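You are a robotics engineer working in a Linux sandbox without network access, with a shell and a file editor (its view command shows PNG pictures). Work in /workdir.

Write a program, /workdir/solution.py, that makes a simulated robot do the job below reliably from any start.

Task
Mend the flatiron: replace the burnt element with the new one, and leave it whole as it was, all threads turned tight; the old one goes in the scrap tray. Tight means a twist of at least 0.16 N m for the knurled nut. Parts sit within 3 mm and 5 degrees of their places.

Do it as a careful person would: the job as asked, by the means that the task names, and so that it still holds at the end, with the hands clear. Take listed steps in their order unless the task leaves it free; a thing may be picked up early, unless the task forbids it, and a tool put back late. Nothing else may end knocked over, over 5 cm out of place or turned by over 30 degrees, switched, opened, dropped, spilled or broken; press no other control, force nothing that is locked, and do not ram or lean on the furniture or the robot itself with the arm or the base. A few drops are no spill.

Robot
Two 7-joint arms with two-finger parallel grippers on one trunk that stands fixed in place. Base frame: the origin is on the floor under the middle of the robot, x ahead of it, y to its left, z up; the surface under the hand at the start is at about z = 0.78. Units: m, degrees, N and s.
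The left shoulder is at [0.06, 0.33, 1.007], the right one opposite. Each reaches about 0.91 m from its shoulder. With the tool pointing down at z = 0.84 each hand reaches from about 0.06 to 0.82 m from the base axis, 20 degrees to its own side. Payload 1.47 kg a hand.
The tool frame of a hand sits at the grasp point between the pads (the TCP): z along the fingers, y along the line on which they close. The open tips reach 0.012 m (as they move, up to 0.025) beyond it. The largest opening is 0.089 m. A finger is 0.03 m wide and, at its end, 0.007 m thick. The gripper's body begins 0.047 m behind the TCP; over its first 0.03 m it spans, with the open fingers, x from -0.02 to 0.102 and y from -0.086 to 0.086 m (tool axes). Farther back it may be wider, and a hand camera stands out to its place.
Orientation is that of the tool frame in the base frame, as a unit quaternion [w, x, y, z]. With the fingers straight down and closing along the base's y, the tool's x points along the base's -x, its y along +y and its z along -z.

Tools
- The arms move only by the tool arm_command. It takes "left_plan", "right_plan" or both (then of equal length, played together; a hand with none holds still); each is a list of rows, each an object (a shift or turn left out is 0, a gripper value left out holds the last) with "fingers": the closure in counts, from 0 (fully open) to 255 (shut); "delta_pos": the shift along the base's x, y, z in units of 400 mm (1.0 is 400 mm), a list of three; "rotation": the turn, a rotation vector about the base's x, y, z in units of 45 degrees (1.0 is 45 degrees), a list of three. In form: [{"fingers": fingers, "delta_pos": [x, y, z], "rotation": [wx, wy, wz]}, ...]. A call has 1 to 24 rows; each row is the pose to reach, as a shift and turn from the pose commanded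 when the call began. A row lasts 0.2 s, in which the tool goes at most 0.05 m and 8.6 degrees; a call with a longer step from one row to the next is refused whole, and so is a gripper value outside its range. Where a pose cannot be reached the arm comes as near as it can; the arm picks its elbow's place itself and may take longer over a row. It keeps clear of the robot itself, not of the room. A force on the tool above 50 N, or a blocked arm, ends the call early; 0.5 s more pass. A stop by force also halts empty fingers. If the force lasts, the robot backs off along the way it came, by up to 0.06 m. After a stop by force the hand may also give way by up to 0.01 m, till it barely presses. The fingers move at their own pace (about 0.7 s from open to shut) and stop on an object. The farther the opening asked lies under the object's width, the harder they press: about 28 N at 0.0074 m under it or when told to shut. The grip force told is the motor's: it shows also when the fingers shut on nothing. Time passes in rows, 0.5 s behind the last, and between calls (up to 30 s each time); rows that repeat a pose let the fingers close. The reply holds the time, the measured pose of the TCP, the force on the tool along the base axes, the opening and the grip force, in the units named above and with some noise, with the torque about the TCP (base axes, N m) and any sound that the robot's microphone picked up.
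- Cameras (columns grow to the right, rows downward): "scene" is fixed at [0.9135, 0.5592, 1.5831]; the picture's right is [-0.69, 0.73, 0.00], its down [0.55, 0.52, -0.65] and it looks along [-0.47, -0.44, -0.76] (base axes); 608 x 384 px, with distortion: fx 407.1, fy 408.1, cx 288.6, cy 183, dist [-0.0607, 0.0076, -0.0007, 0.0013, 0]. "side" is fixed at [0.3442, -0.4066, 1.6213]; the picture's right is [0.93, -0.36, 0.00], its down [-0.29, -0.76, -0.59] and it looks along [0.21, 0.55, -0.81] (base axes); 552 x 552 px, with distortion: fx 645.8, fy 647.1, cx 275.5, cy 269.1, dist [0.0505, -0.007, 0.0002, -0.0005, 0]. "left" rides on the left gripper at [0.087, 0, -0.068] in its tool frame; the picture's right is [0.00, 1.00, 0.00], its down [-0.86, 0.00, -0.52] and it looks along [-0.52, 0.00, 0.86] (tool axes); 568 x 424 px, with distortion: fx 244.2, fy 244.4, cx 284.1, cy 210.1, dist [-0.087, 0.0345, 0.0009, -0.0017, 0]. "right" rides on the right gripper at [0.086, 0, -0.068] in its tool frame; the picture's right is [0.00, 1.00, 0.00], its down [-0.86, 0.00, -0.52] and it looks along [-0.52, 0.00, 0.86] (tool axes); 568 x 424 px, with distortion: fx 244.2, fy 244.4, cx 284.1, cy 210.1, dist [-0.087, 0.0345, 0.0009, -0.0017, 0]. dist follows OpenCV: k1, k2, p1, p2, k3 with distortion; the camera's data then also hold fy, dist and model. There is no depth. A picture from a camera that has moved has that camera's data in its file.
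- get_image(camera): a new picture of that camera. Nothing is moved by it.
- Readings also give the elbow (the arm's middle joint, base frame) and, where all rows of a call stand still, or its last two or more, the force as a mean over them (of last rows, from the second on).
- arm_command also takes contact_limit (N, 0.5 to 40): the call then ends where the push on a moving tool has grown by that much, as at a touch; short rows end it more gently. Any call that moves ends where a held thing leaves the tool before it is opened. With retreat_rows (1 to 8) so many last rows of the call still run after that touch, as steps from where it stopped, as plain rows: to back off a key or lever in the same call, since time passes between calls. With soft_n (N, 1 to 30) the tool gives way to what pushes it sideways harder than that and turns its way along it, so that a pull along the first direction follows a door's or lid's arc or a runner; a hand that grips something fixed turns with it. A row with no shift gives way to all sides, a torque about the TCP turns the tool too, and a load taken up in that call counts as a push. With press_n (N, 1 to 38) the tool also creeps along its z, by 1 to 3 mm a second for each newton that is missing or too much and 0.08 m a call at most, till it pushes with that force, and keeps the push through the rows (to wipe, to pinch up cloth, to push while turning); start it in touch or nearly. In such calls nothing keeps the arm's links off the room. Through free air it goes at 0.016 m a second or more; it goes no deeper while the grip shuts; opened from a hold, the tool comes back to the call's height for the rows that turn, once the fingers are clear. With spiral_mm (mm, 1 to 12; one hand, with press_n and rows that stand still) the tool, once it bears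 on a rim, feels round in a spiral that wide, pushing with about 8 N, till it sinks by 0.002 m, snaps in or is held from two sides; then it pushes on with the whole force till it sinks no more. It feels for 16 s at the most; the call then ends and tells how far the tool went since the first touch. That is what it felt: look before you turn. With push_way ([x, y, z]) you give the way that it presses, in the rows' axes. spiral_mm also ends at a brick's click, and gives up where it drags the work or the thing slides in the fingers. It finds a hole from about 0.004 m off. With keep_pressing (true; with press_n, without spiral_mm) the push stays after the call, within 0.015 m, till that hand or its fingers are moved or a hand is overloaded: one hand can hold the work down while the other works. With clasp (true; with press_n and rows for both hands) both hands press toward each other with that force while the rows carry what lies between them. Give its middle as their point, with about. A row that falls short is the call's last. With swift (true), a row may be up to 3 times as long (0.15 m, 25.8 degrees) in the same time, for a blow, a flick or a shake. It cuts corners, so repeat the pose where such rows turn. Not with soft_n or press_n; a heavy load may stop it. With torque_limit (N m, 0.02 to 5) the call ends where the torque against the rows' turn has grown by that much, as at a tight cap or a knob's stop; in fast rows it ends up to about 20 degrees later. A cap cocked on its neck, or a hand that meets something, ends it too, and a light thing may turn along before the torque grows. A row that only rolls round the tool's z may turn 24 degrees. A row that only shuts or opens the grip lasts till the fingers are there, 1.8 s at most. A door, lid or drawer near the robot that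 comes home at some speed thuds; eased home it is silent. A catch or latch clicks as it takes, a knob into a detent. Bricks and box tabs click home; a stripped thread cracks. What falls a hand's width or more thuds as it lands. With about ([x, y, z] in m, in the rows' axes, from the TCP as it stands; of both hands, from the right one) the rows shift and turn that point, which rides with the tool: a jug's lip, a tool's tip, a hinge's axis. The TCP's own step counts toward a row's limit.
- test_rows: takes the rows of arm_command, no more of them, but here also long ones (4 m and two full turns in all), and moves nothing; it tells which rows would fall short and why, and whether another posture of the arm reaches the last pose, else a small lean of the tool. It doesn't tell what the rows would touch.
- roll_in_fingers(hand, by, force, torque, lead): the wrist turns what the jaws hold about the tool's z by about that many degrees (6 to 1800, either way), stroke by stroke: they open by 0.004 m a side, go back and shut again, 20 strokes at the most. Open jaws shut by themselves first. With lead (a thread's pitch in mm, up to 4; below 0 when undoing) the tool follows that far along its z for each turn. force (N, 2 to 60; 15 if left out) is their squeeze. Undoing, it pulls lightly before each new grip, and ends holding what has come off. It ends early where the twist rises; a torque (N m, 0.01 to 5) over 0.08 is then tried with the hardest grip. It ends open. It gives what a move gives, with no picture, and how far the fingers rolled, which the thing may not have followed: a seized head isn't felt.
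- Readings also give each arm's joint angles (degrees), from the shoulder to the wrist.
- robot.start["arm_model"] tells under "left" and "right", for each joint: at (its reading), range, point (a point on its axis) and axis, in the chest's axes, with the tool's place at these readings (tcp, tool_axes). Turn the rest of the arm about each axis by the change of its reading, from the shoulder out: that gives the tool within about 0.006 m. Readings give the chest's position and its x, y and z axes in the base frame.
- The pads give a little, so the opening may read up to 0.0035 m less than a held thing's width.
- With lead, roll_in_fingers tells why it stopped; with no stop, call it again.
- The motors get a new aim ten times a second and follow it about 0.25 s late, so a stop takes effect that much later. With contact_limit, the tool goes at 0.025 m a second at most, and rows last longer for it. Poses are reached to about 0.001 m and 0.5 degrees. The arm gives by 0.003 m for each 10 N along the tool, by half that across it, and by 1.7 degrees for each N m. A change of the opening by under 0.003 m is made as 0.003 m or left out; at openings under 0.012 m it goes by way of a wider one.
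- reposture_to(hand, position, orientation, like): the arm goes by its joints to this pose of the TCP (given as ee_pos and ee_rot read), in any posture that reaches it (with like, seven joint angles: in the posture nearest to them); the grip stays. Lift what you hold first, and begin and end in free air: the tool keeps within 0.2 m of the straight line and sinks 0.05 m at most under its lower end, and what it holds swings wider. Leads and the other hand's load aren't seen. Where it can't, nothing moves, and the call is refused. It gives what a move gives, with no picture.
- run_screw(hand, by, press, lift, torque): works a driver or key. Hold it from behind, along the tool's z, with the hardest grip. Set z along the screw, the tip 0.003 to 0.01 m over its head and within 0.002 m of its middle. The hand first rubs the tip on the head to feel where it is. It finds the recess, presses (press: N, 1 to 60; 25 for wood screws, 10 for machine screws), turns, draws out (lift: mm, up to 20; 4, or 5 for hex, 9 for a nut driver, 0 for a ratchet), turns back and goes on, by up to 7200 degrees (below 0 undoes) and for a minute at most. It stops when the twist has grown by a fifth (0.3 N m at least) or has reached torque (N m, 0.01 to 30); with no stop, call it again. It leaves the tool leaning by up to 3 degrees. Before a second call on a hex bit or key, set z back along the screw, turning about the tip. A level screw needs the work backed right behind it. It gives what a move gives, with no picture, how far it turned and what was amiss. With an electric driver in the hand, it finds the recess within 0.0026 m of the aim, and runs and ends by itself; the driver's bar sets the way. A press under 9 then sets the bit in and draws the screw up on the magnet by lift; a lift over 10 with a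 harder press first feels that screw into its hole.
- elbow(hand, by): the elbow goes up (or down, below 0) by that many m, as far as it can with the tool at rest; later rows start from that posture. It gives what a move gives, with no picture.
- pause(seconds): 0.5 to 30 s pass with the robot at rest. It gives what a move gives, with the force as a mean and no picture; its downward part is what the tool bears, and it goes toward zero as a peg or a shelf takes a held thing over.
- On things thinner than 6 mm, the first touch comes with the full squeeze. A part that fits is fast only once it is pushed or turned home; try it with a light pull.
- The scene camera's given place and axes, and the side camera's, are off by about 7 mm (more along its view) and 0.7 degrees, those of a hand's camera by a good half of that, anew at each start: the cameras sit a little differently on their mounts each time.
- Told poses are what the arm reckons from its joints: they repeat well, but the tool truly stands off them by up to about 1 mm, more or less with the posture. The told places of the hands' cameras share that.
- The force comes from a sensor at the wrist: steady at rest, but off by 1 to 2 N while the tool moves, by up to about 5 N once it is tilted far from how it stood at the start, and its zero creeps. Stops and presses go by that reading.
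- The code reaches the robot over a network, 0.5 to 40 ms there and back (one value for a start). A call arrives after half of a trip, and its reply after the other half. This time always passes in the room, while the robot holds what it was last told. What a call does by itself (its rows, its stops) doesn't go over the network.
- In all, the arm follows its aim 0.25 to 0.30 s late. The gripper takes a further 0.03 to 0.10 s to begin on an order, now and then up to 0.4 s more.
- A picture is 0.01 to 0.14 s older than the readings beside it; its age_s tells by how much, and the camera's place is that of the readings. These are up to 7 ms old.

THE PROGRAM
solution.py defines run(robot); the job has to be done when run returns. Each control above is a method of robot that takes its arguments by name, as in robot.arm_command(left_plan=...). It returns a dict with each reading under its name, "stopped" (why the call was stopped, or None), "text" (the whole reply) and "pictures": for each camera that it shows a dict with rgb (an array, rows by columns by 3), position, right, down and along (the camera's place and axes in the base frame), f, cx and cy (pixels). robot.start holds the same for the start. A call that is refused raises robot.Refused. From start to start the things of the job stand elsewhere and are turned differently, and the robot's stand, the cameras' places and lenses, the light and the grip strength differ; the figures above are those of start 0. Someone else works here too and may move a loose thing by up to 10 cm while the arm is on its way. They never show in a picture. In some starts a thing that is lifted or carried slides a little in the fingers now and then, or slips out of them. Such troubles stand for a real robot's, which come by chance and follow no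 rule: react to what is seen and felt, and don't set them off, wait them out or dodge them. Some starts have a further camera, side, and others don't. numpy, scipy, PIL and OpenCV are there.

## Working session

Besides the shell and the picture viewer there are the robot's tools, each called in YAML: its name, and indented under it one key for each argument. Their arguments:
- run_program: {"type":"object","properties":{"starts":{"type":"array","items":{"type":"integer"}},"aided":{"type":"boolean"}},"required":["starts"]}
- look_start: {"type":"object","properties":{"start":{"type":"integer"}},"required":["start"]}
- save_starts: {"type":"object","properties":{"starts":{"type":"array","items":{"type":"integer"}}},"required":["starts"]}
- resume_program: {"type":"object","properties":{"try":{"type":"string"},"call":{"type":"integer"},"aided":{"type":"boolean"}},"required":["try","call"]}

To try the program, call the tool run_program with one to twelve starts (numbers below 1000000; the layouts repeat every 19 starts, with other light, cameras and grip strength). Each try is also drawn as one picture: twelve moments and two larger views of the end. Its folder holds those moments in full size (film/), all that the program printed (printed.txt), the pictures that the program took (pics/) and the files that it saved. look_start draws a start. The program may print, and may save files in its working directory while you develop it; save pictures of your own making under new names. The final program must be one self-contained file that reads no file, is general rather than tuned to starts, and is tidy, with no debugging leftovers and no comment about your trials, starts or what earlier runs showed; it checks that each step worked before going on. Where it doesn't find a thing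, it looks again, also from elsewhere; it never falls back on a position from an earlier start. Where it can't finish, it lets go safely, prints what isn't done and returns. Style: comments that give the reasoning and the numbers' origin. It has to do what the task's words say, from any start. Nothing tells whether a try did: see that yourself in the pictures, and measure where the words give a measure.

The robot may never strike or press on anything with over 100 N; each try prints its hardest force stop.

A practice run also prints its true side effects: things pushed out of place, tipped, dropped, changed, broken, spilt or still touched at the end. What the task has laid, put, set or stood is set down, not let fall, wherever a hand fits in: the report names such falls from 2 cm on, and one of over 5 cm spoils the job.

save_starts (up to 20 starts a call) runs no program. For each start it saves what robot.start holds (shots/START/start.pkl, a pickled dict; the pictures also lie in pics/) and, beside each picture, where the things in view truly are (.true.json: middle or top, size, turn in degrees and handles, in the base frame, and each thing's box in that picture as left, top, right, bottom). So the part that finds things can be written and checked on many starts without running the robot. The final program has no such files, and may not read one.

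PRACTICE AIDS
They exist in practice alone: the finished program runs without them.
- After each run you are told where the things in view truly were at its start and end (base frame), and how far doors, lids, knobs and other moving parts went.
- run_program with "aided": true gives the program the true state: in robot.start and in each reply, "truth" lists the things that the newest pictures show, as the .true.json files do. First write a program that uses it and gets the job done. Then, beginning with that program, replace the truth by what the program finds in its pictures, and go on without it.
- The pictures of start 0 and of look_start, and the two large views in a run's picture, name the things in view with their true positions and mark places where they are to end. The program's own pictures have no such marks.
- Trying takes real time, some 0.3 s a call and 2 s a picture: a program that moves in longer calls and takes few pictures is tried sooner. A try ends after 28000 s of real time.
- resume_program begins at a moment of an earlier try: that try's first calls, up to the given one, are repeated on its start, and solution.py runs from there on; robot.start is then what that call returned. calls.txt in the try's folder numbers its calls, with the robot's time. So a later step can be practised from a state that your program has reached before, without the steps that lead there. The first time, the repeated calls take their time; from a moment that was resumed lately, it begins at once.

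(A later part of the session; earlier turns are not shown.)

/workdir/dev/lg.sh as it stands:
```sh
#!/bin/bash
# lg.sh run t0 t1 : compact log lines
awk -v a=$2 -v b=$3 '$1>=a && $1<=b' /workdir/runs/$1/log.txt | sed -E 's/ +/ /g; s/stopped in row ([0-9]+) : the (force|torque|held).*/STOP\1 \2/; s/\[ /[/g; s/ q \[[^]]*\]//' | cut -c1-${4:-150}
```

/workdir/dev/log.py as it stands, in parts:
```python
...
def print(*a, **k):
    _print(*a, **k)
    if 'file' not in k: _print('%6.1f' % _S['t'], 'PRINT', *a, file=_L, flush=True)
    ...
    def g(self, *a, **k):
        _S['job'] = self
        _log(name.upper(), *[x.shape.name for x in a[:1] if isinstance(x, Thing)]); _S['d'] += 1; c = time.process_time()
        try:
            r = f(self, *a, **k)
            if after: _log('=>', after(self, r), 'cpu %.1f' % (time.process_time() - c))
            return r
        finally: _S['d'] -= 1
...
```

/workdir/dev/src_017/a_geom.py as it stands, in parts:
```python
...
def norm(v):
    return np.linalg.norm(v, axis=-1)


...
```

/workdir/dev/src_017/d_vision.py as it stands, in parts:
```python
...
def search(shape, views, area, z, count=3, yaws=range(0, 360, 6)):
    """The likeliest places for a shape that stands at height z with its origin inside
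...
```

View /workdir/v/a.png

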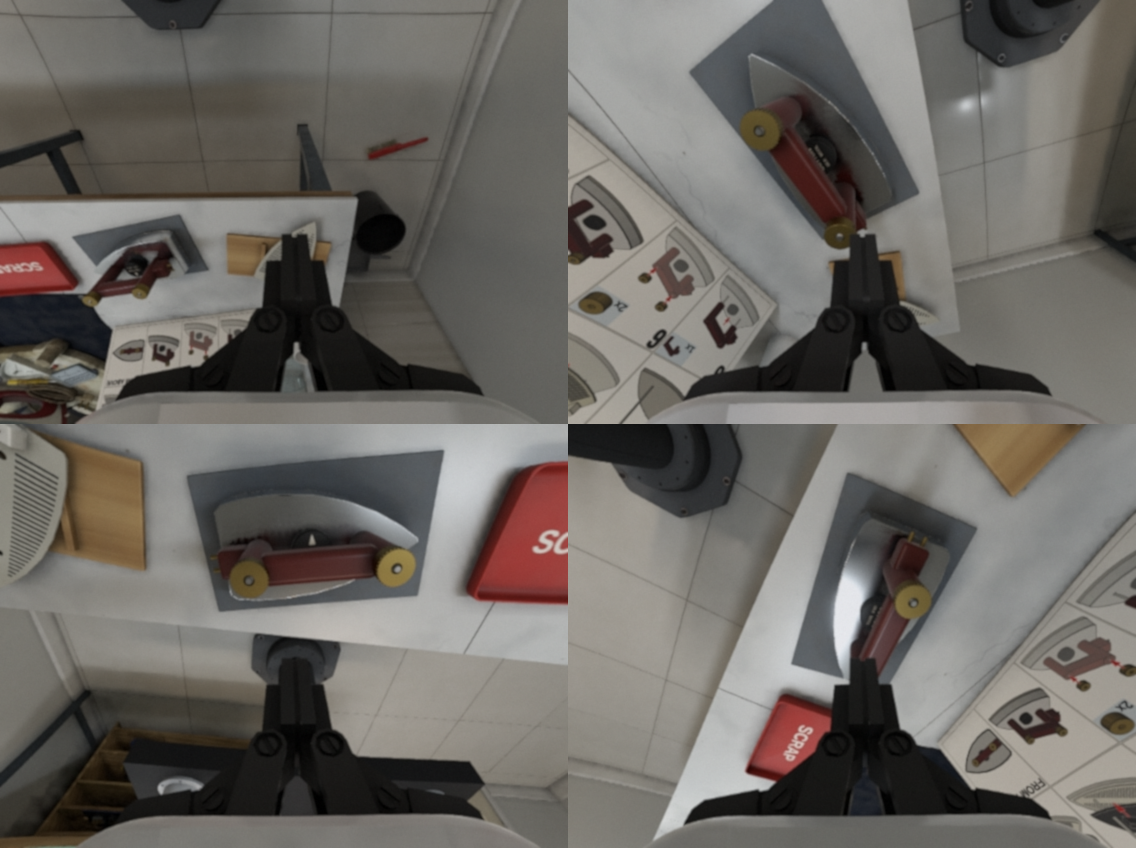

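```bash
cd /workdir; cat > dev/sc.py <<'E'
import re,sys,glob,collections,numpy as np
R=collections.defaultdict(list); W=collections.defaultdict(list)
for f in sum([glob.glob('runs/%s*/log.txt'%a) for a in sys.argv[1:]],[]):
    for l in open(f):
        m=re.search(r'^ *([\d.]+) +FIT ([a-z ]+) \[([\d, ]+)\] g(\d) score ([\d.]+) tone ([\d.]+) seen (\d+) \((\S+) (\S+) (\S+) .*ERR \[(.*)\] yaw (\S+)',l)
        if not m or float(m[1])<30: continue
        e=np.array(m[11].split(),float); k=m[2]; s=float(m[5]); z=float(m[10]); tag='%s@%s:%s'%(f.split('/')[1][4:].replace('start',''),m[3],m[5])
        if k=='iron': k+=str(int(m[7])//100)
        elif z>870: k+=' held'
        yw=abs(float(m[12])); yw=0 if 'nut' in k else min(yw,180-yw) if k in('scrap tray','mat') else yw
        if np.linalg.norm(e)<3.5 and yw<3: R[k].append((s,tag))
        elif np.linalg.norm(e[:2])>6 or yw>6: W[k].append((s,tag+'/%.0f,%.0f'%(np.linalg.norm(e),yw)))
for k in sorted({*R,*W}):
    print(k,len(R[k]),'median %.2f'%np.median([s for s,_ in R[k]] or [0]),'low',[t for _,t in sorted(R[k])[:2]],'| wrong',len(W[k]),[t for _,t in sorted(W[k])[::-1][:3]])
E
python3 dev/sc.py 017 018; dev/lg.sh 018_start190 640 725 150 | grep -v -E "look|MEASURE|RELEASE|DRAW|False" | head -64
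```

```text
burnt element 18 median 0.64 low ['8@28:0.54', '207@39:0.55'] | wrong 0 []
burnt element held 18 median 0.66 low ['4@26:0.58', '207@37:0.59'] | wrong 0 []
handle 76 median 0.67 low ['203@17:0.60', '11@45:0.61'] | wrong 0 []
handle held 55 median 0.63 low ['8@47:0.49', '8@46:0.51'] | wrong 0 []
hood 262 median 0.45 low ['203@107:0.36', '203@95:0.36'] | wrong 2 ['6@49:0.11/37,1', '6@49:0.09/36,0']
hood held 59 median 0.60 low ['207@19:0.45', '197@19:0.49'] | wrong 0 []
iron0 4 median 0.79 low ['211@39:0.62', '5@36:0.77'] | wrong 0 []
iron1 45 median 0.57 low ['207@40:0.40', '207@40:0.40'] | wrong 0 []
iron14 10 median 0.51 low ['200@3, 4, 5:0.40', '200@8, 9, 10:0.41'] | wrong 1 ['6@3, 4, 5:0.42/19,180']
iron15 12 median 0.51 low ['207@3, 4, 5:0.43', '203@3, 4, 5:0.47'] | wrong 0 []
iron2 72 median 0.68 low ['207@73:0.49', '207@65:0.56'] | wrong 0 []
iron3 63 median 0.67 low ['207@15:0.53', '207@71:0.53'] | wrong 0 []
iron4 249 median 0.62 low ['8@56:0.37', '207@24:0.40'] | wrong 0 []
iron7 0 median 0.00 low [] | wrong 1 ['200@11, 12:0.46/7,1']
iron8 0 median 0.00 low [] | wrong 1 ['200@6, 7:0.48/7,0']
iron9 1 median 0.57 low ['207@25, 26:0.57'] | wrong 0 []
mat 0 median 0.00 low [] | wrong 1 ['200@11, 12:0.67/8,0']
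new element 60 median 0.76 low ['211@1, 2:0.43', '207@1, 2:0.45'] | wrong 0 []
new element held 36 median 0.58 low ['207@43:0.47', '9@32:0.47'] | wrong 0 []
nut 160 median 0.74 low ['203@14:0.66', '203@14:0.66'] | wrong 0 []
nut held 117 median 0.76 low ['8@56:0.53', '207@13:0.54'] | wrong 1 ['190@52:0.07/168,0']
pressure plate 77 median 0.80 low ['207@29:0.38', '207@30:0.38'] | wrong 0 []
pressure plate held 54 median 0.75 low ['207@48:0.59', '207@47:0.63'] | wrong 0 []
scrap tray 31 median 0.70 low ['8@1, 2:0.52', '4@1, 2:0.55'] | wrong 10 ['5@27:0.75/7,0', '5@24:0.74/7,0', '202@1, 2:0.72/7,0']
 640.5 . (472.3 329.9 984.7 | -90.2 -0.1 0.2) lag [-0.2 0.3 -0.3] F [0.4 0.1 0.1] tz 0.02 op 55.2 0.1 
 641.7 . (472.2 329.7 949.9 | -90.3 0.2 -0.0) lag [-0.3 0.1 -0.1] F [0.4 -0.4 0. ] tz 0.02 op 55.2 0.1 
 642.7 . (472.3 329.7 950.0 | -90.3 0.1 0.1) lag [-0.2 0.1 -0. ] F [0.5 -0.1 0.2] tz 0.02 op 55.2 0.0 
 642.7 FIT nut [50] g1 score 0.77 tone 0.89 seen 86 (472.6 329.7 780.1 | -90.2 -0.0 0.0) ERR [-0.4 -0.3 0.1] yaw 165.8 tilt 0
 642.7 FIT nut [50] g1 score 0.77 tone 0.89 seen 86 (472.6 329.7 780.0 | -90.2 0.0 0.0) ERR [-0.4 -0.3 0. ] yaw 165.8 tilt 0
 642.7 PICK nut
 642.7 GRASP nut
 648.7 . (472.9 329.5 832.2 | -90.3 0.2 -0.0) lag [0.3 -0.2 0.1] F [0.5 -0.1 0.1] tz 0.01 op 55.2 0.2 
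 650.5 . (472.8 329.8 807.3 | -90.3 0.2 -0.0) lag [0.2 0.1 -0.2] F [0.6 -0.2 0.4] tz 0.02 op 55.2 0.0 
 651.9 . (472.8 329.8 807.2 | -90.3 0.2 -0.0) lag [0.2 0.1 -0.3] F [0.5 -0.2 0.3] tz 0.02 op 26.0 28.1 
 654.0 . (472.6 329.7 837.9 | -90.3 0.1 0.1) lag [0. -0. 0.4] F [0.2 -0.2 -0.4] tz 0.0 op 26.0 28.0 
 655.5 . (472.4 329.8 950.4 | -90.3 0.1 0.1) lag [-0.2 0.1 0.9] F [0.5 -0.2 0.1] tz 0.01 op 0.0 20.7 STOP4 held
 655.5 PRINT nut: it slipped out of the fingers
 656.8 . (472.5 329.7 950.1 | -90.3 0.1 0.1) lag [0.1 -0.1 -0.3] F [0.4 -0.3 0.1] tz 0.01 op 55.2 0.0 
 656.8 FIND iron
 657.8 . (472.8 329.7 985.3 | -90.3 0.1 0.1) lag [0.4 -0.1 0.3] F [0.8 0.2 -0.3] tz 0.02 op 55.2 0.1 
 659.8 . (539.2 180.4 984.5 | -91.6 -0.0 -0.2) lag [0.2 0.6 -0.5] F [0.4 -0.3 -0.1] tz 0.01 op 55.2 0.0 
 661.7 . (539.2 180.5 950.7 | -91.6 -0.0 -0.2) lag [0.2 0.7 0.7] F [0.5 -0.4 0. ] tz 0.01 op 55.2 0.1 
 662.8 . (539.2 180.5 950.6 | -91.8 -0.0 -0.2) lag [0.2 0.7 0.6] F [0.3 -0.3 0. ] tz 0.02 op 55.2 0.0 
 662.8 FIT iron [51] g1 score 0.72 tone 0.55 seen 378 (539.1 179.7 783.8 | -91.7 0.0 0.0) ERR [-0.1 -0.7 -0.2] yaw -0.7 tilt 0
 662.8 FIND nut
 664.5 . (539.3 179.3 985.9 | -91.8 -0.0 -0.2) lag [0.3 -0.5 0.9] F [0.8 -0.3 0. ] tz 0.01 op 55.2 0.0 
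 665.8 . (472.0 330.3 984.9 | -90.2 0.1 0.1) lag [-0.4 0.5 -0.1] F [0.1 -0.4 0.3] tz 0.01 op 55.2 0.2 
 667.0 . (472.4 329.9 949.7 | -90.3 0.2 -0.0) lag [0. 0.1 -0.3] F [0.6 -0.2 0.2] tz 0.01 op 55.2 0.0 
 668.0 . (472.4 329.9 950.0 | -90.3 0.2 -0.0) lag [0. 0.1 -0. ] F [0.5 -0.1 -0.3] tz 0.01 op 55.2 0.0 
 668.0 FIT nut [52] g1 score 0.07 tone 0.30 seen 86 (473.7 330.2 922.9 | -90.3 0.1 0.1) ERR [-84.3 44.2 138.9] yaw 119.7 tilt 0
 668.0 FIT nut [52] g4 score 0.74 tone 0.86 seen 80 (557.7 284.8 785.8 | -90.3 1.8 1.5) ERR [-0.4 -1.4 1.8] yaw 119.7 tilt 0
 668.0 FIT nut [52] g1 score 0.73 tone 0.86 seen 80 (558.1 284.9 783.9 | -90.3 0.0 0.0) ERR [0.1 -1.1 -0.1] yaw 119.7 tilt 0
 670.6 . (472.0 329.8 985.2 | -90.3 0.2 -0.0) lag [-0.4 0. 0.2] F [0.8 -0.4 0. ] tz 0.01 op 55.2 0.0 
 672.5 . (557.8 285.8 985.3 | -90.3 0.2 -0.0) lag [-0.3 0.9 0.3] F [0.5 -0.3 0.2] tz 0.01 op 55.2 0.0 
 674.5 . (558.1 285.2 950.1 | -90.4 0.2 -0.0) lag [-0. 0.3 0.1] F [0.5 -0.5 -0.1] tz 0.01 op 55.2 0.1 
 675.5 . (558.2 285.3 950.1 | -90.3 0.2 -0.0) lag [0.1 0.4 0.1] F [0.7 0. -0.1] tz 0.01 op 55.2 0.0 
 675.5 FIT nut [53] g1 score 0.82 tone 0.79 seen 49 (558.5 284.8 783.9 | -90.3 0.0 -0.0) ERR [0.5 -1.2 -0.1] yaw 119.7 tilt 0
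 675.5 FIT nut [53] g1 score 0.82 tone 0.79 seen 49 (558.6 284.8 783.9 | -90.3 0.0 0.0) ERR [0.6 -1.2 -0.1] yaw 119.7 tilt 0
 675.5 PICK nut
 677.0 . (558.2 285.3 950.1 | -90.3 0.2 -0.0) lag [-0.4 0.5 0.1] F [0.9 -0.2 -0.1] tz 0.01 op 55.2 0.1 
 677.0 GRASP nut
 682.4 . (558.5 285.0 831.2 | -90.3 0.2 -0.0) lag [-0.1 0.2 -0. ] F [0.7 -0.2 0.1] tz 0.02 op 55.2 0.1 
 683.7 . (558.9 284.3 821.4 | -90.4 -0.2 0.0) lag [0.3 -0.5 10. ] F [0.3 -0.3 0.3] tz 0.01 op 55.2 0.1 STOP4 force
 683.7 PRINT nut: the fingers did not get round it
 684.7 . (558.2 284.8 851.8 | -90.3 0.2 -0.0) lag [-0.7 0.5 0.4] F [0.7 -0.2 0.3] tz 0.01 op 55.2 0.1 
 686.1 . (558.7 284.7 950.5 | -90.3 0.2 -0.0) lag [-0.2 0.4 0.5] F [0.3 0. 0. ] tz 0.01 op 55.2 0.0 
 686.1 FIND iron
 687.0 . (558.2 284.5 985.9 | -90.3 0.2 -0.0) lag [-0.7 0.2 0.9] F [0.7 -0.2 -0.3] tz 0.01 op 55.2 0.1 
 688.9 . (539.0 180.5 984.6 | -91.5 -0.1 -0.1) lag [-0.1 0.8 -0.4] F [0.8 -0.1 0. ] tz 0.0 op 55.2 0.1 
 690.8 . (539.5 179.9 949.9 | -91.5 -0.0 -0.2) lag [0.4 0.2 -0.1] F [0.7 0. -0.2] tz 0.01 op 55.2 0.1 
 691.9 . (539.6 179.9 949.9 | -91.5 -0.1 -0.1) lag [0.5 0.2 -0.1] F [0.8 -0.1 0. ] tz 0.0 op 55.2 0.1 
 691.9 FIT iron [54] g1 score 0.71 tone 0.58 seen 380 (538.9 179.8 783.7 | -91.7 0.0 0.0) ERR [-0.3 -0.7 -0.3] yaw -0.7 tilt 0
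 691.9 FIND nut
 693.4 . (539.1 179.4 985.4 | -91.5 -0.2 0.0) lag [-0. -0.3 0.4] F [0.7 -0.2 -0.1] tz 0.01 op 55.2 0.0 
 695.2 . (558.4 285.0 985.2 | -25.2 -0.0 -0.2) lag [-0.2 0.2 0.2] F [0.9 -0.2 0. ] tz 0.01 op 55.2 0.0 
 696.4 . (558.3 284.9 950.6 | -25.3 -0.0 -0.1) lag [-0.3 0.1 0.6] F [0.4 -0.3 0.1] tz 0.01 op 55.2 0.1 
 697.4 . (558.2 284.8 950.6 | -25.3 -0.0 -0.1) lag [-0.4 0. 0.6] F [0.5 -0.3 -0.1] tz 0.01 op 55.2 0.1 
 697.4 FIT nut [55] g1 score 0.75 tone 0.87 seen 87 (558.1 284.2 784.0 | -25.3 0.1 0.1) ERR [0.1 -1.8 -0. ] yaw -175.3 tilt 0
 697.4 FIT nut [55] g1 score 0.74 tone 0.87 seen 87 (558.0 284.2 783.9 | -25.3 0.0 0.0) ERR [0. -1.8 -0.1] yaw -175.3 tilt 0
 697.4 PICK nut
 698.8 . (558.2 284.8 950.6 | -25.3 -0.0 -0.1) lag [0.2 0.6 0.6] F [0.5 -0.4 0. ] tz 0.01 op 55.2 0.0 
 698.8 GRASP nut
 702.7 . (558.5 284.4 878.2 | -25.3 -0.1 -0.2) lag [0.5 0.2 47. ] F [0.2 0.2 0.7] tz -0.01 op 55.2 0.4 STOP17 force
 702.7 PRINT nut: the fingers did not get round it
 703.6 . (558.0 284.5 908.3 | -25.3 -0.0 -0.1) lag [-0.5 0.1 0.1] F [0.6 -0.3 -0.2] tz 0.0 op 55.2 0.0 
 704.8 . (558.1 284.3 950.0 | -25.3 -0.0 -0.1) lag [-0.4 -0.1 -0. ] F [0.7 -0.3 -0.1] tz 0.01 op 55.2 0.1 
 704.8 FIND iron
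 705.8 . (558.0 283.6 984.9 | -25.3 -0.0 -0.1) lag [-0.5 -0.8 -0.1] F [0.6 -0.4 0. ] tz 0.01 op 55.2 0.1 
```

```bash
cd /workdir; dev/lg.sh 018_start207 362 480 150 | grep -E "FIT|PRINT|GRASP|STOP|PICK|HUNT" | head -40; dev/lg.sh 018_start207 398 418 150 | grep -v -E "look|FIT"
```

```text
 366.2 FIT iron [24] g1 score 0.40 tone 0.74 seen 450 (682.1 261.9 783.8 | -78.4 0.0 0.0) ERR [1. 1.6 -0.2] yaw -0.4 tilt 0
 366.2 FIT iron [24] g4 score 0.40 tone 0.74 seen 450 (682.1 261.8 784.0 | -78.4 0.0 0.0) ERR [1. 1.5 0. ] yaw -0.4 tilt 0
 366.2 HUNT iron
 378.6 FIT iron [25, 26] g4 score 0.57 tone 0.70 seen 948 (681.8 261.8 783.9 | -78.3 0.0 0.0) ERR [0.8 1.5 -0.1] yaw -0.3 tilt 0
 390.0 FIT iron [27] g1 score 0.41 tone 0.75 seen 450 (681.8 261.9 783.9 | -78.4 0.0 0.0) ERR [0.7 1.6 -0.1] yaw -0.4 tilt 0
 390.0 FIT iron [27] g4 score 0.41 tone 0.75 seen 450 (681.9 261.9 784.0 | -78.4 0.0 0.0) ERR [0.8 1.6 -0. ] yaw -0.4 tilt 0
 390.0 PICK pressure plate
 390.0 GRASP pressure plate
 402.4 . (682.5 262.0 858.5 | -78.6 -0.0 0.2) lag [0.6 0.1 -68.6] F [-0.3 -0.3 0.1] tz -0.02 op 0.0 22.7 STOP7 held
 402.4 PRINT pressure plate: it slipped out of the fingers
 406.1 FIT pressure plate [28] g1 score 0.39 tone 0.86 seen 134 (681.3 258.9 794.5 | -78.1 0.0 -0.0) ERR [-0.1 -1.2 -0.5] yaw 0.9 tilt 0
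 406.1 FIT pressure plate [28] g1 score 0.26 tone 0.60 seen 132 (682.5 261.7 824.0 | -79.4 -0.0 0.2) ERR [0.7 1.5 29. ] yaw -0.4 tilt 0
 406.1 FIT pressure plate [28] g2 score 0.41 tone 0.88 seen 143 (682.8 260.7 811.4 | -79.5 -1.6 3.2) ERR [0.4 0.7 16.8] yaw -0.4 tilt 0
 406.1 PICK pressure plate
 410.8 GRASP pressure plate
 417.1 PRINT pressure plate: the fingers did not get round it
 422.0 FIT pressure plate [29] g1 score 0.38 tone 0.88 seen 133 (681.3 258.8 794.5 | -78.1 0.0 -0.0) ERR [-0.1 -1.4 -0.5] yaw 0.9 tilt 0
 422.0 FIT pressure plate [29] g1 score 0.43 tone 0.87 seen 140 (682.6 260.6 811.4 | -79.5 -1.6 3.2) ERR [0.2 0.5 16.9] yaw -0.4 tilt 0
 422.0 FIT pressure plate [29] g1 score 0.43 tone 0.86 seen 140 (682.6 260.6 812.5 | -79.6 -2.3 3.7) ERR [0.1 0.7 18.1] yaw -0.5 tilt 0
 422.0 PICK pressure plate
 425.4 GRASP pressure plate
 431.7 PRINT pressure plate: the fingers did not get round it
 436.4 FIT pressure plate [30] g1 score 0.38 tone 0.88 seen 132 (681.1 259.0 794.5 | -78.1 0.0 -0.0) ERR [-0.3 -1.2 -0.5] yaw 0.9 tilt 0
 436.4 FIT pressure plate [30] g1 score 0.43 tone 0.90 seen 139 (682.5 260.6 812.4 | -79.6 -2.4 3.7) ERR [-0.1 0.7 18.1] yaw -0.6 tilt 0
 436.4 FIT pressure plate [30] g1 score 0.42 tone 0.90 seen 139 (682.5 260.7 812.6 | -79.6 -2.8 3.7) ERR [-0.1 0.9 18.4] yaw -0.5 tilt 0
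 436.4 PICK pressure plate
 439.7 GRASP pressure plate
 446.0 PRINT pressure plate: the fingers did not get round it
 450.7 FIT pressure plate [31] g1 score 0.38 tone 0.87 seen 133 (681.3 258.9 794.5 | -78.1 0.0 -0.0) ERR [-0.1 -1.2 -0.5] yaw 0.9 tilt 0
 450.7 FIT pressure plate [31] g1 score 0.43 tone 0.88 seen 140 (682.7 260.7 812.6 | -79.6 -2.9 3.7) ERR [0.1 0.9 18.4] yaw -0.5 tilt 0
 450.7 FIT pressure plate [31] g1 score 0.42 tone 0.88 seen 139 (682.6 260.7 812.7 | -79.6 -3.2 3.9) ERR [0. 1. 18.6] yaw -0.5 tilt 0
 450.7 PICK pressure plate
 450.7 GRASP pressure plate
 459.3 PRINT pressure plate: the fingers did not get round it
 464.0 FIT pressure plate [32] g1 score 0.38 tone 0.86 seen 133 (681.3 258.9 794.5 | -78.1 0.0 -0.0) ERR [-0.1 -1.2 -0.5] yaw 0.9 tilt 0
 464.0 FIT pressure plate [32] g1 score 0.41 tone 0.87 seen 139 (682.6 260.9 812.7 | -79.6 -3.2 3.9) ERR [0. 1.1 18.6] yaw -0.4 tilt 0
 464.0 FIT pressure plate [32] g1 score 0.46 tone 0.90 seen 134 (681.7 259.5 801.3 | -78.7 -3.1 0.0) ERR [0. -0.1 7.2] yaw 0.3 tilt 0
 464.0 PICK pressure plate
 469.7 GRASP pressure plate
 399.4 . (681.4 261.9 828.7 | -78.6 -0.0 0.2) lag [-0.5 -0. -0.3] F [0. -0.1 0. ] tz -0.01 op 54.4 0.0 
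 400.8 . (681.4 261.9 828.7 | -78.6 -0.0 0.2) lag [-0.5 -0. -0.3] F [-0.1 -0.1 -0.1] tz 0.09 op 13.1 28.0 
 402.4 . (682.5 262.0 858.5 | -78.6 -0.0 0.2) lag [0.6 0.1 -68.6] F [-0.3 -0.3 0.1] tz -0.02 op 0.0 22.7 STOP7 held
 402.4 PRINT pressure plate: it slipped out of the fingers
 402.4 RELEASE
 403.7 . (682.5 262.0 858.7 | -78.6 -0.0 0.2) lag [0. 0. 0.2] F [0. -0.1 0. ] tz -0.02 op 54.7 0.1 
 405.1 . (682.5 262.5 950.3 | -78.6 -0.1 0.2) lag [0. 0.5 0.3] F [0. -0.1 0. ] tz -0.02 op 54.7 0.0 
 405.1 RELEASE
 405.1 FIND pressure plate
 406.1 . (682.4 262.6 949.8 | -78.6 -0.0 0.2) lag [-0.1 0.6 -0.2] F [0.1 -0.1 0.1] tz -0.03 op 54.7 0.1 
 406.1 DRAW_IN pressure plate
 406.1 => False cpu 0.0
 406.1 PICK pressure plate
 410.8 . (680.8 261.3 950.2 | -79.6 -0.0 0.2) lag [-0. 0. 0.2] F [-0.1 -0.1 0. ] tz -0.02 op 54.7 0.1 
 410.8 GRASP pressure plate
 415.8 . (680.8 261.6 845.7 | -79.7 -1.5 3.2) lag [-0. 0.3 -0.1] F [0.1 -0.1 0.1] tz -0.01 op 54.7 0.0 
 417.1 . (680.8 261.5 845.6 | -79.7 -1.5 3.2) lag [-0. 0.2 -0.2] F [0.1 -0.1 0.1] tz -0.01 op 0.0 21.4 
 417.1 PRINT pressure plate: the fingers did not get round it
 417.1 RELEASE
```

```bash
cd /workdir; wc -l src/*; cat build.sh; cat src/a_geom.py src/b_shape.py src/c_parts.py
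```

```text
   84 src/a_geom.py
  112 src/b_shape.py
   92 src/c_parts.py
  279 src/d_vision.py
  165 src/e_hand.py
  127 src/f_table.py
  578 src/g_job.py
 1437 total
#!/bin/bash
# ./build.sh [dev [extra.py]] -> solution.py
cd /workdir
python3 - "$@" <<'P'
import glob,sys
s='\n'.join(open(f).read() for f in sorted(glob.glob('src/[a-g]_*.py')))
if len(sys.argv)>1:
    for f in ['dev/log.py']+sys.argv[2:]: s+='\n'+open(f).read()
compile(s,'solution.py','exec'); open('solution.py','w').write(s); print(s.count('\n'),'lines')
P
"""Mend the flatiron: strip it down, swap the element and build it up again.

The left hand does the work and its camera does the measuring. Every part has a small
edge model, which is fitted to the pictures before each grip, and again in the hand
before the part goes over the studs. Lengths are in m and angles in degrees; a pose is
a 4 x 4 matrix.
"""
from contextlib import suppress
from functools import partial

import cv2
import numpy as np
from scipy.spatial import ConvexHull, HalfspaceIntersection
from scipy.spatial.transform import Rotation

MM = 0.001
X, Y, Z = np.eye(3)
STILL = np.zeros(3)


# ---------------------------------------------------------------- poses

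def shift(*offset):
    T = np.eye(4)
    T[:3, 3] = np.ravel(offset)
    return T


def turn(rotvec):
    T = np.eye(4)
    T[:3, :3] = cv2.Rodrigues(np.radians(np.asarray(rotvec, float)))[0]
    return T


def flat(x, y, z, yaw):
    return shift(x, y, z) @ turn(yaw * Z)


def turn_of(T):
    return shift(-T[:3, 3]) @ T


def inv(T):
    return np.linalg.inv(T)


def carry(T, points):
    return np.asarray(points) @ T[:3, :3].T + T[:3, 3]


def norm(v):
    return np.linalg.norm(v, axis=-1)


def unit(v):
    return v / np.maximum(norm(v), 1e-12)[..., None]


def wrap(angle):
    return (angle + 180) % 360 - 180


def yaw_of(T):
    return np.degrees(np.arctan2(T[1, 0] - T[0, 1], T[0, 0] + T[1, 1]))


def tilt_of(T):
    return np.degrees(np.arccos(np.clip(T[2, 2], -1, 1)))


def step_between(A, B):
    """The shift and the turn (base axes, about A's origin) that take pose A to pose B."""
    spin = Rotation.from_matrix(B[:3, :3] @ A[:3, :3].T).as_rotvec(degrees=True)
    return B[:3, 3] - A[:3, 3], spin


def at_height(T, z):
    return shift(0, 0, z - T[2, 3]) @ T


def stepped(T, offset, spin=STILL):
    """T shifted and turned along the base's axes, about its own origin."""
    return shift(T[:3, 3] + offset) @ turn(spin) @ shift(-T[:3, 3]) @ T


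# ---------------------------------------------------------------- edge models

EDGE, DARK, BRIGHT, LINE = range(4)  # any step; darker or brighter inside; a thin dark line


def box(x0, x1, y0, y1):
    return np.array([[x0, y0], [x1, y0], [x1, y1], [x0, y1]], float)


def disc(x, y, radius, corners=24):
    a = np.linspace(0, 2 * np.pi, corners, endpoint=False)
    return np.c_[x + radius * np.cos(a), y + radius * np.sin(a)]


def level(outline, z):
    return np.c_[outline, np.full(len(outline), z)]


def prism(outline, z0, z1, top=None):
    return np.r_[level(outline, z0), level(outline if top is None else top, z1)]


def planes_of(points):
    return np.unique(ConvexHull(points).equations.round(7), axis=0)


def hidden_by(solids, points, eye):
    """Which points have one of these convex solids (lists of planes) between them and the eye."""
    rays = eye - points
    starts = points + 0.4 * MM * unit(rays)
    hidden = np.zeros(len(points), bool)
    for planes in solids:
        outside = starts @ planes[:, :3].T + planes[:, 3]
        slope = rays @ planes[:, :3].T
        t = -outside / np.where(np.abs(slope) < 1e-12, 1e-12, slope)
        enters = np.where(slope < 0, t, 0).max(axis=1, initial=0)
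        leaves = np.where(slope >= 0, t, 1).min(axis=1, initial=1)
        hidden |= enters < leaves
    return hidden


class Shape:
    """Convex solids and surface marks, given in mm, kept as points along their edges."""

    def __init__(self, name, spacing=4.0):
        self.name, self.spacing = name, spacing
        self.solids, self.hulls = [], []
        self.samples = np.zeros((0, 18))
        self.patches = []

    @property
    def corners(self):
        return np.concatenate(self.hulls)

    def _edge(self, a, b, faces, outward, crease, kind, weight):
        length = norm(b - a)
        count = max(1, round(length / self.spacing))
        at = a + np.outer((np.arange(count) + 0.5) / count, b - a)
        rest = np.r_[(b - a) / length, faces[0], faces[1], outward, crease, kind,
                     weight * length / count / self.spacing]
        self.samples = np.r_[self.samples, np.c_[at * MM, np.tile(rest, (count, 1))]]

    def solid(self, points, kind=EDGE, weight=1.0, creases=0.0):
        """Its outline shows as `kind`; edges between two faces in view count by `creases`."""
        hull = ConvexHull(points)
        normals = hull.equations[:, :3]
        for i, neighbours in enumerate(hull.neighbors):
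            for j in neighbours[neighbours > i]:
                bend = normals[i] @ normals[j]
                if weight and bend < 0.9999:
                    a, b = points[np.intersect1d(hull.simplices[i], hull.simplices[j])]
                    self._edge(a, b, normals[[i, j]], unit(normals[i] + normals[j]),
                               creases * (bend < 0.75), kind, weight)
        self.solids.append(planes_of(points * MM))
        self.hulls.append(points[hull.vertices] * MM)
        return self

    def mark(self, path, z, kind=EDGE, weight=1.0, closed=True):
        """A figure on a face that looks up; closed ones run anticlockwise."""
        points = level(path, z)
        for a, b in list(zip(points, np.roll(points, -1, axis=0)))[:None if closed else -1]:
            self._edge(a, b, (Z, Z), np.cross(unit(b - a), Z), -1, kind, weight)
        return self

    def colour(self, tint, points, z):
        self.patches += [(tint, p * MM) for p in level(np.array(points, float), z)]
        return self

    def add(self, other, T):
        """Take in another shape, at the pose T."""
        s = other.samples.copy()
        s[:, :15] = (s[:, :15].reshape(-1, 3) @ T[:3, :3].T).reshape(-1, 15)
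        s[:, :3] += T[:3, 3]
        self.samples = np.r_[self.samples, s]
        self.solids += [planes @ inv(T) for planes in other.solids]
        self.hulls += [carry(T, points) for points in other.hulls]
        self.patches += [(tint, carry(T, p)) for tint, p in other.patches]
        return self

    def facing(self, eye):
        """Points, tangents, outward directions, kinds and weights of the edges seen from eye."""
        s = self.samples
        to_eye = unit(eye - s[:, :3])
        first, second = ((s[:, k:k + 3] * to_eye).sum(axis=1) > 0 for k in (6, 9))
        inner = first & second
        weight = s[:, 17] * np.where(inner, np.abs(s[:, 15]), first | second)
        kind = np.where(inner & (s[:, 15] > 0), EDGE, s[:, 16]).astype(int)
        keep = weight > 0
        keep[keep] = ~hidden_by(self.solids, s[keep, :3], eye)
        return s[keep, :3], s[keep, 3:6], s[keep, 12:15], kind[keep], weight[keep]


# ---------------------------------------------------------------- the parts
# Sizes in mm, as they measure in the hand camera. A part's origin lies midway between its
# two holes, on its underside, with x toward the nose. Colours are shares of the table's white.

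STUDS = (-50, 50)


def outline(inset=0.0, heel=-90.0):
    """The sole's outline, drawn in all round and cut off at the heel; the parts above share it."""
    side = np.array([[-90, 44], [-83.8, 49.8], [-60, 53.4], [-30, 53.9], [4.5, 50.5], [34, 43.2],
                     [63.4, 31], [89, 16.4], [108.5, 2]])
    lines = ConvexHull(np.r_[side, side * [1, -1]]).equations + [0, 0, inset]
    return HalfspaceIntersection(np.r_[lines, [[-1, 0, heel]]], np.zeros(2)).intersections


def make_base():
    shape = Shape("base").solid(prism(outline(), 0, 8), creases=1)
    for x in STUDS:
        shape.solid(prism(disc(x, 0, 2.6, 12), 8, 118), weight=0.4)
    return shape.colour((0.8, 0.8, 0.8), [(-85, 25), (-85, -25), (-40, 50), (-40, -50), (103, 0)], 8)


def make_element(name, colour, burnt):
    rim = outline(6.8)
    side = np.array(sorted(rim[rim[:, 1] > 0].tolist()))
    shape = Shape(name).solid(prism(rim, 0, 2.5))
    shape.solid(prism(box(-80.9, -66.2, -16.8, 16.8), 2.5, 16), creases=1)
    for x in STUDS:
        shape.mark(disc(x, 0, 3.2, 12), 2.5, DARK, 3)
    for y in (-1, 1):
        shape.mark(disc(-74, 9 * y, 3, 8), 16.5, weight=1.5)
        for x in -59.3 + 5.52 * np.arange(25):  # the turns of the wire, a little aslant
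            end = np.interp(x, *side.T) - 5.5
            slant = 0.03 * (end - 9)
            if not (burnt and y < 0 and -12 < x < 22):  # where the scorch covers them
                shape.mark([[x + slant, 9 * y], [x - slant, end * y]], 2.5, LINE, 0.25, closed=False)
    return shape.colour(colour, [(-72, 30), (-72, -30), (-25, 0), (0, 0), (25, 0), (80, 0)], 2.5)


def make_plate():
    shape = Shape("pressure plate").solid(prism(outline(8.8, heel=-62), 0, 6), DARK)
    shape.solid(prism(box(-34.4, 34.4, -6.3, 6.3), 6, 20.3), weight=0.3, creases=1)
    for x in STUDS:
        shape.mark(disc(x, 0, 3.3, 12), 6, weight=2)
    spots = [(x, y) for x in (-50, -15, 20) for y in (-30, 30)] + [(70, 0)]
    return shape.colour((0.35, 0.34, 0.34), spots, 6)


def make_hood():
    shell = np.r_[level(outline(0.3), 0), level(outline(2.6), 23), level(outline(3.9), 26)]
    shape = Shape("hood").solid(shell, weight=0.7).solid(prism(disc(0, 0, 18.9), 26, 40), DARK)
    for x in STUDS:
        shape.mark(disc(x, 0, 3.3, 12), 26, weight=2)
    return shape.colour((0.33, 0.33, 0.34), disc(0, 0, 15, 6), 40)


def make_handle():
    shape = Shape("handle", 3)
    for x in STUDS:
        shape.solid(prism(disc(x, 0, 12.9), 0, 70), creases=1).mark(disc(x, 0, 5, 12), 70, DARK, 2)
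    shape.solid(np.r_[prism(box(-45, 45, -11.3, 11.3), 53, 66), prism(box(-45, 45, -8.5, 8.5), 50, 68.7)])
    shape.solid(prism(box(-81, -55, -11.6, 11.6), 15, 37.6))  # the socket, and its two pins
    for y in (-6, 6):
        shape.solid(prism(disc(y, 26.4, 2, 8), -89.7, -78)[:, [2, 0, 1]])
    red = (0.52, 0.24, 0.24)
    return shape.colour(red, [(-25, 0), (0, 0), (25, 0)], 69).colour(red, [(-73, 0)], 37.6)


def make_nut():
    shape = Shape("nut", 2).solid(prism(disc(0, 0, 12.95), 0, 12), creases=1)
    shape.mark(disc(0, 0, 3.6, 12), 12, weight=1.5)
    return shape.colour((0.62, 0.52, 0.24), disc(0, 0, 8.5, 6), 12)


def make_tray():
    shape = Shape("scrap tray", 8).solid(prism(box(-117.5, 117.5, -67.5, 67.5), 0, 22))
    spots = [(x, y) for x in (-95, -50, 0, 50, 95) for y in (-45, 45)]
    return shape.colour((0.85, 0.27, 0.26), spots, 4)


def make_mat():
    shape = Shape("mat", 8).solid(prism(box(-124.7, 124.7, -74.7, 74.7), 0, 4), DARK)
    spots = [(x, y) for x in (-115, -40, 40, 115) for y in (-66, 66)]
    return shape.colour((0.5, 0.52, 0.55), spots, 4)


BASE, PLATE, HOOD, HANDLE, NUT = make_base(), make_plate(), make_hood(), make_handle(), make_nut()
NEW = make_element("new element", (0.85, 0.84, 0.75), burnt=False)
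BURNT = make_element("burnt element", (0.52, 0.39, 0.29), burnt=True)
TRAY, MAT = make_tray(), make_mat()
```

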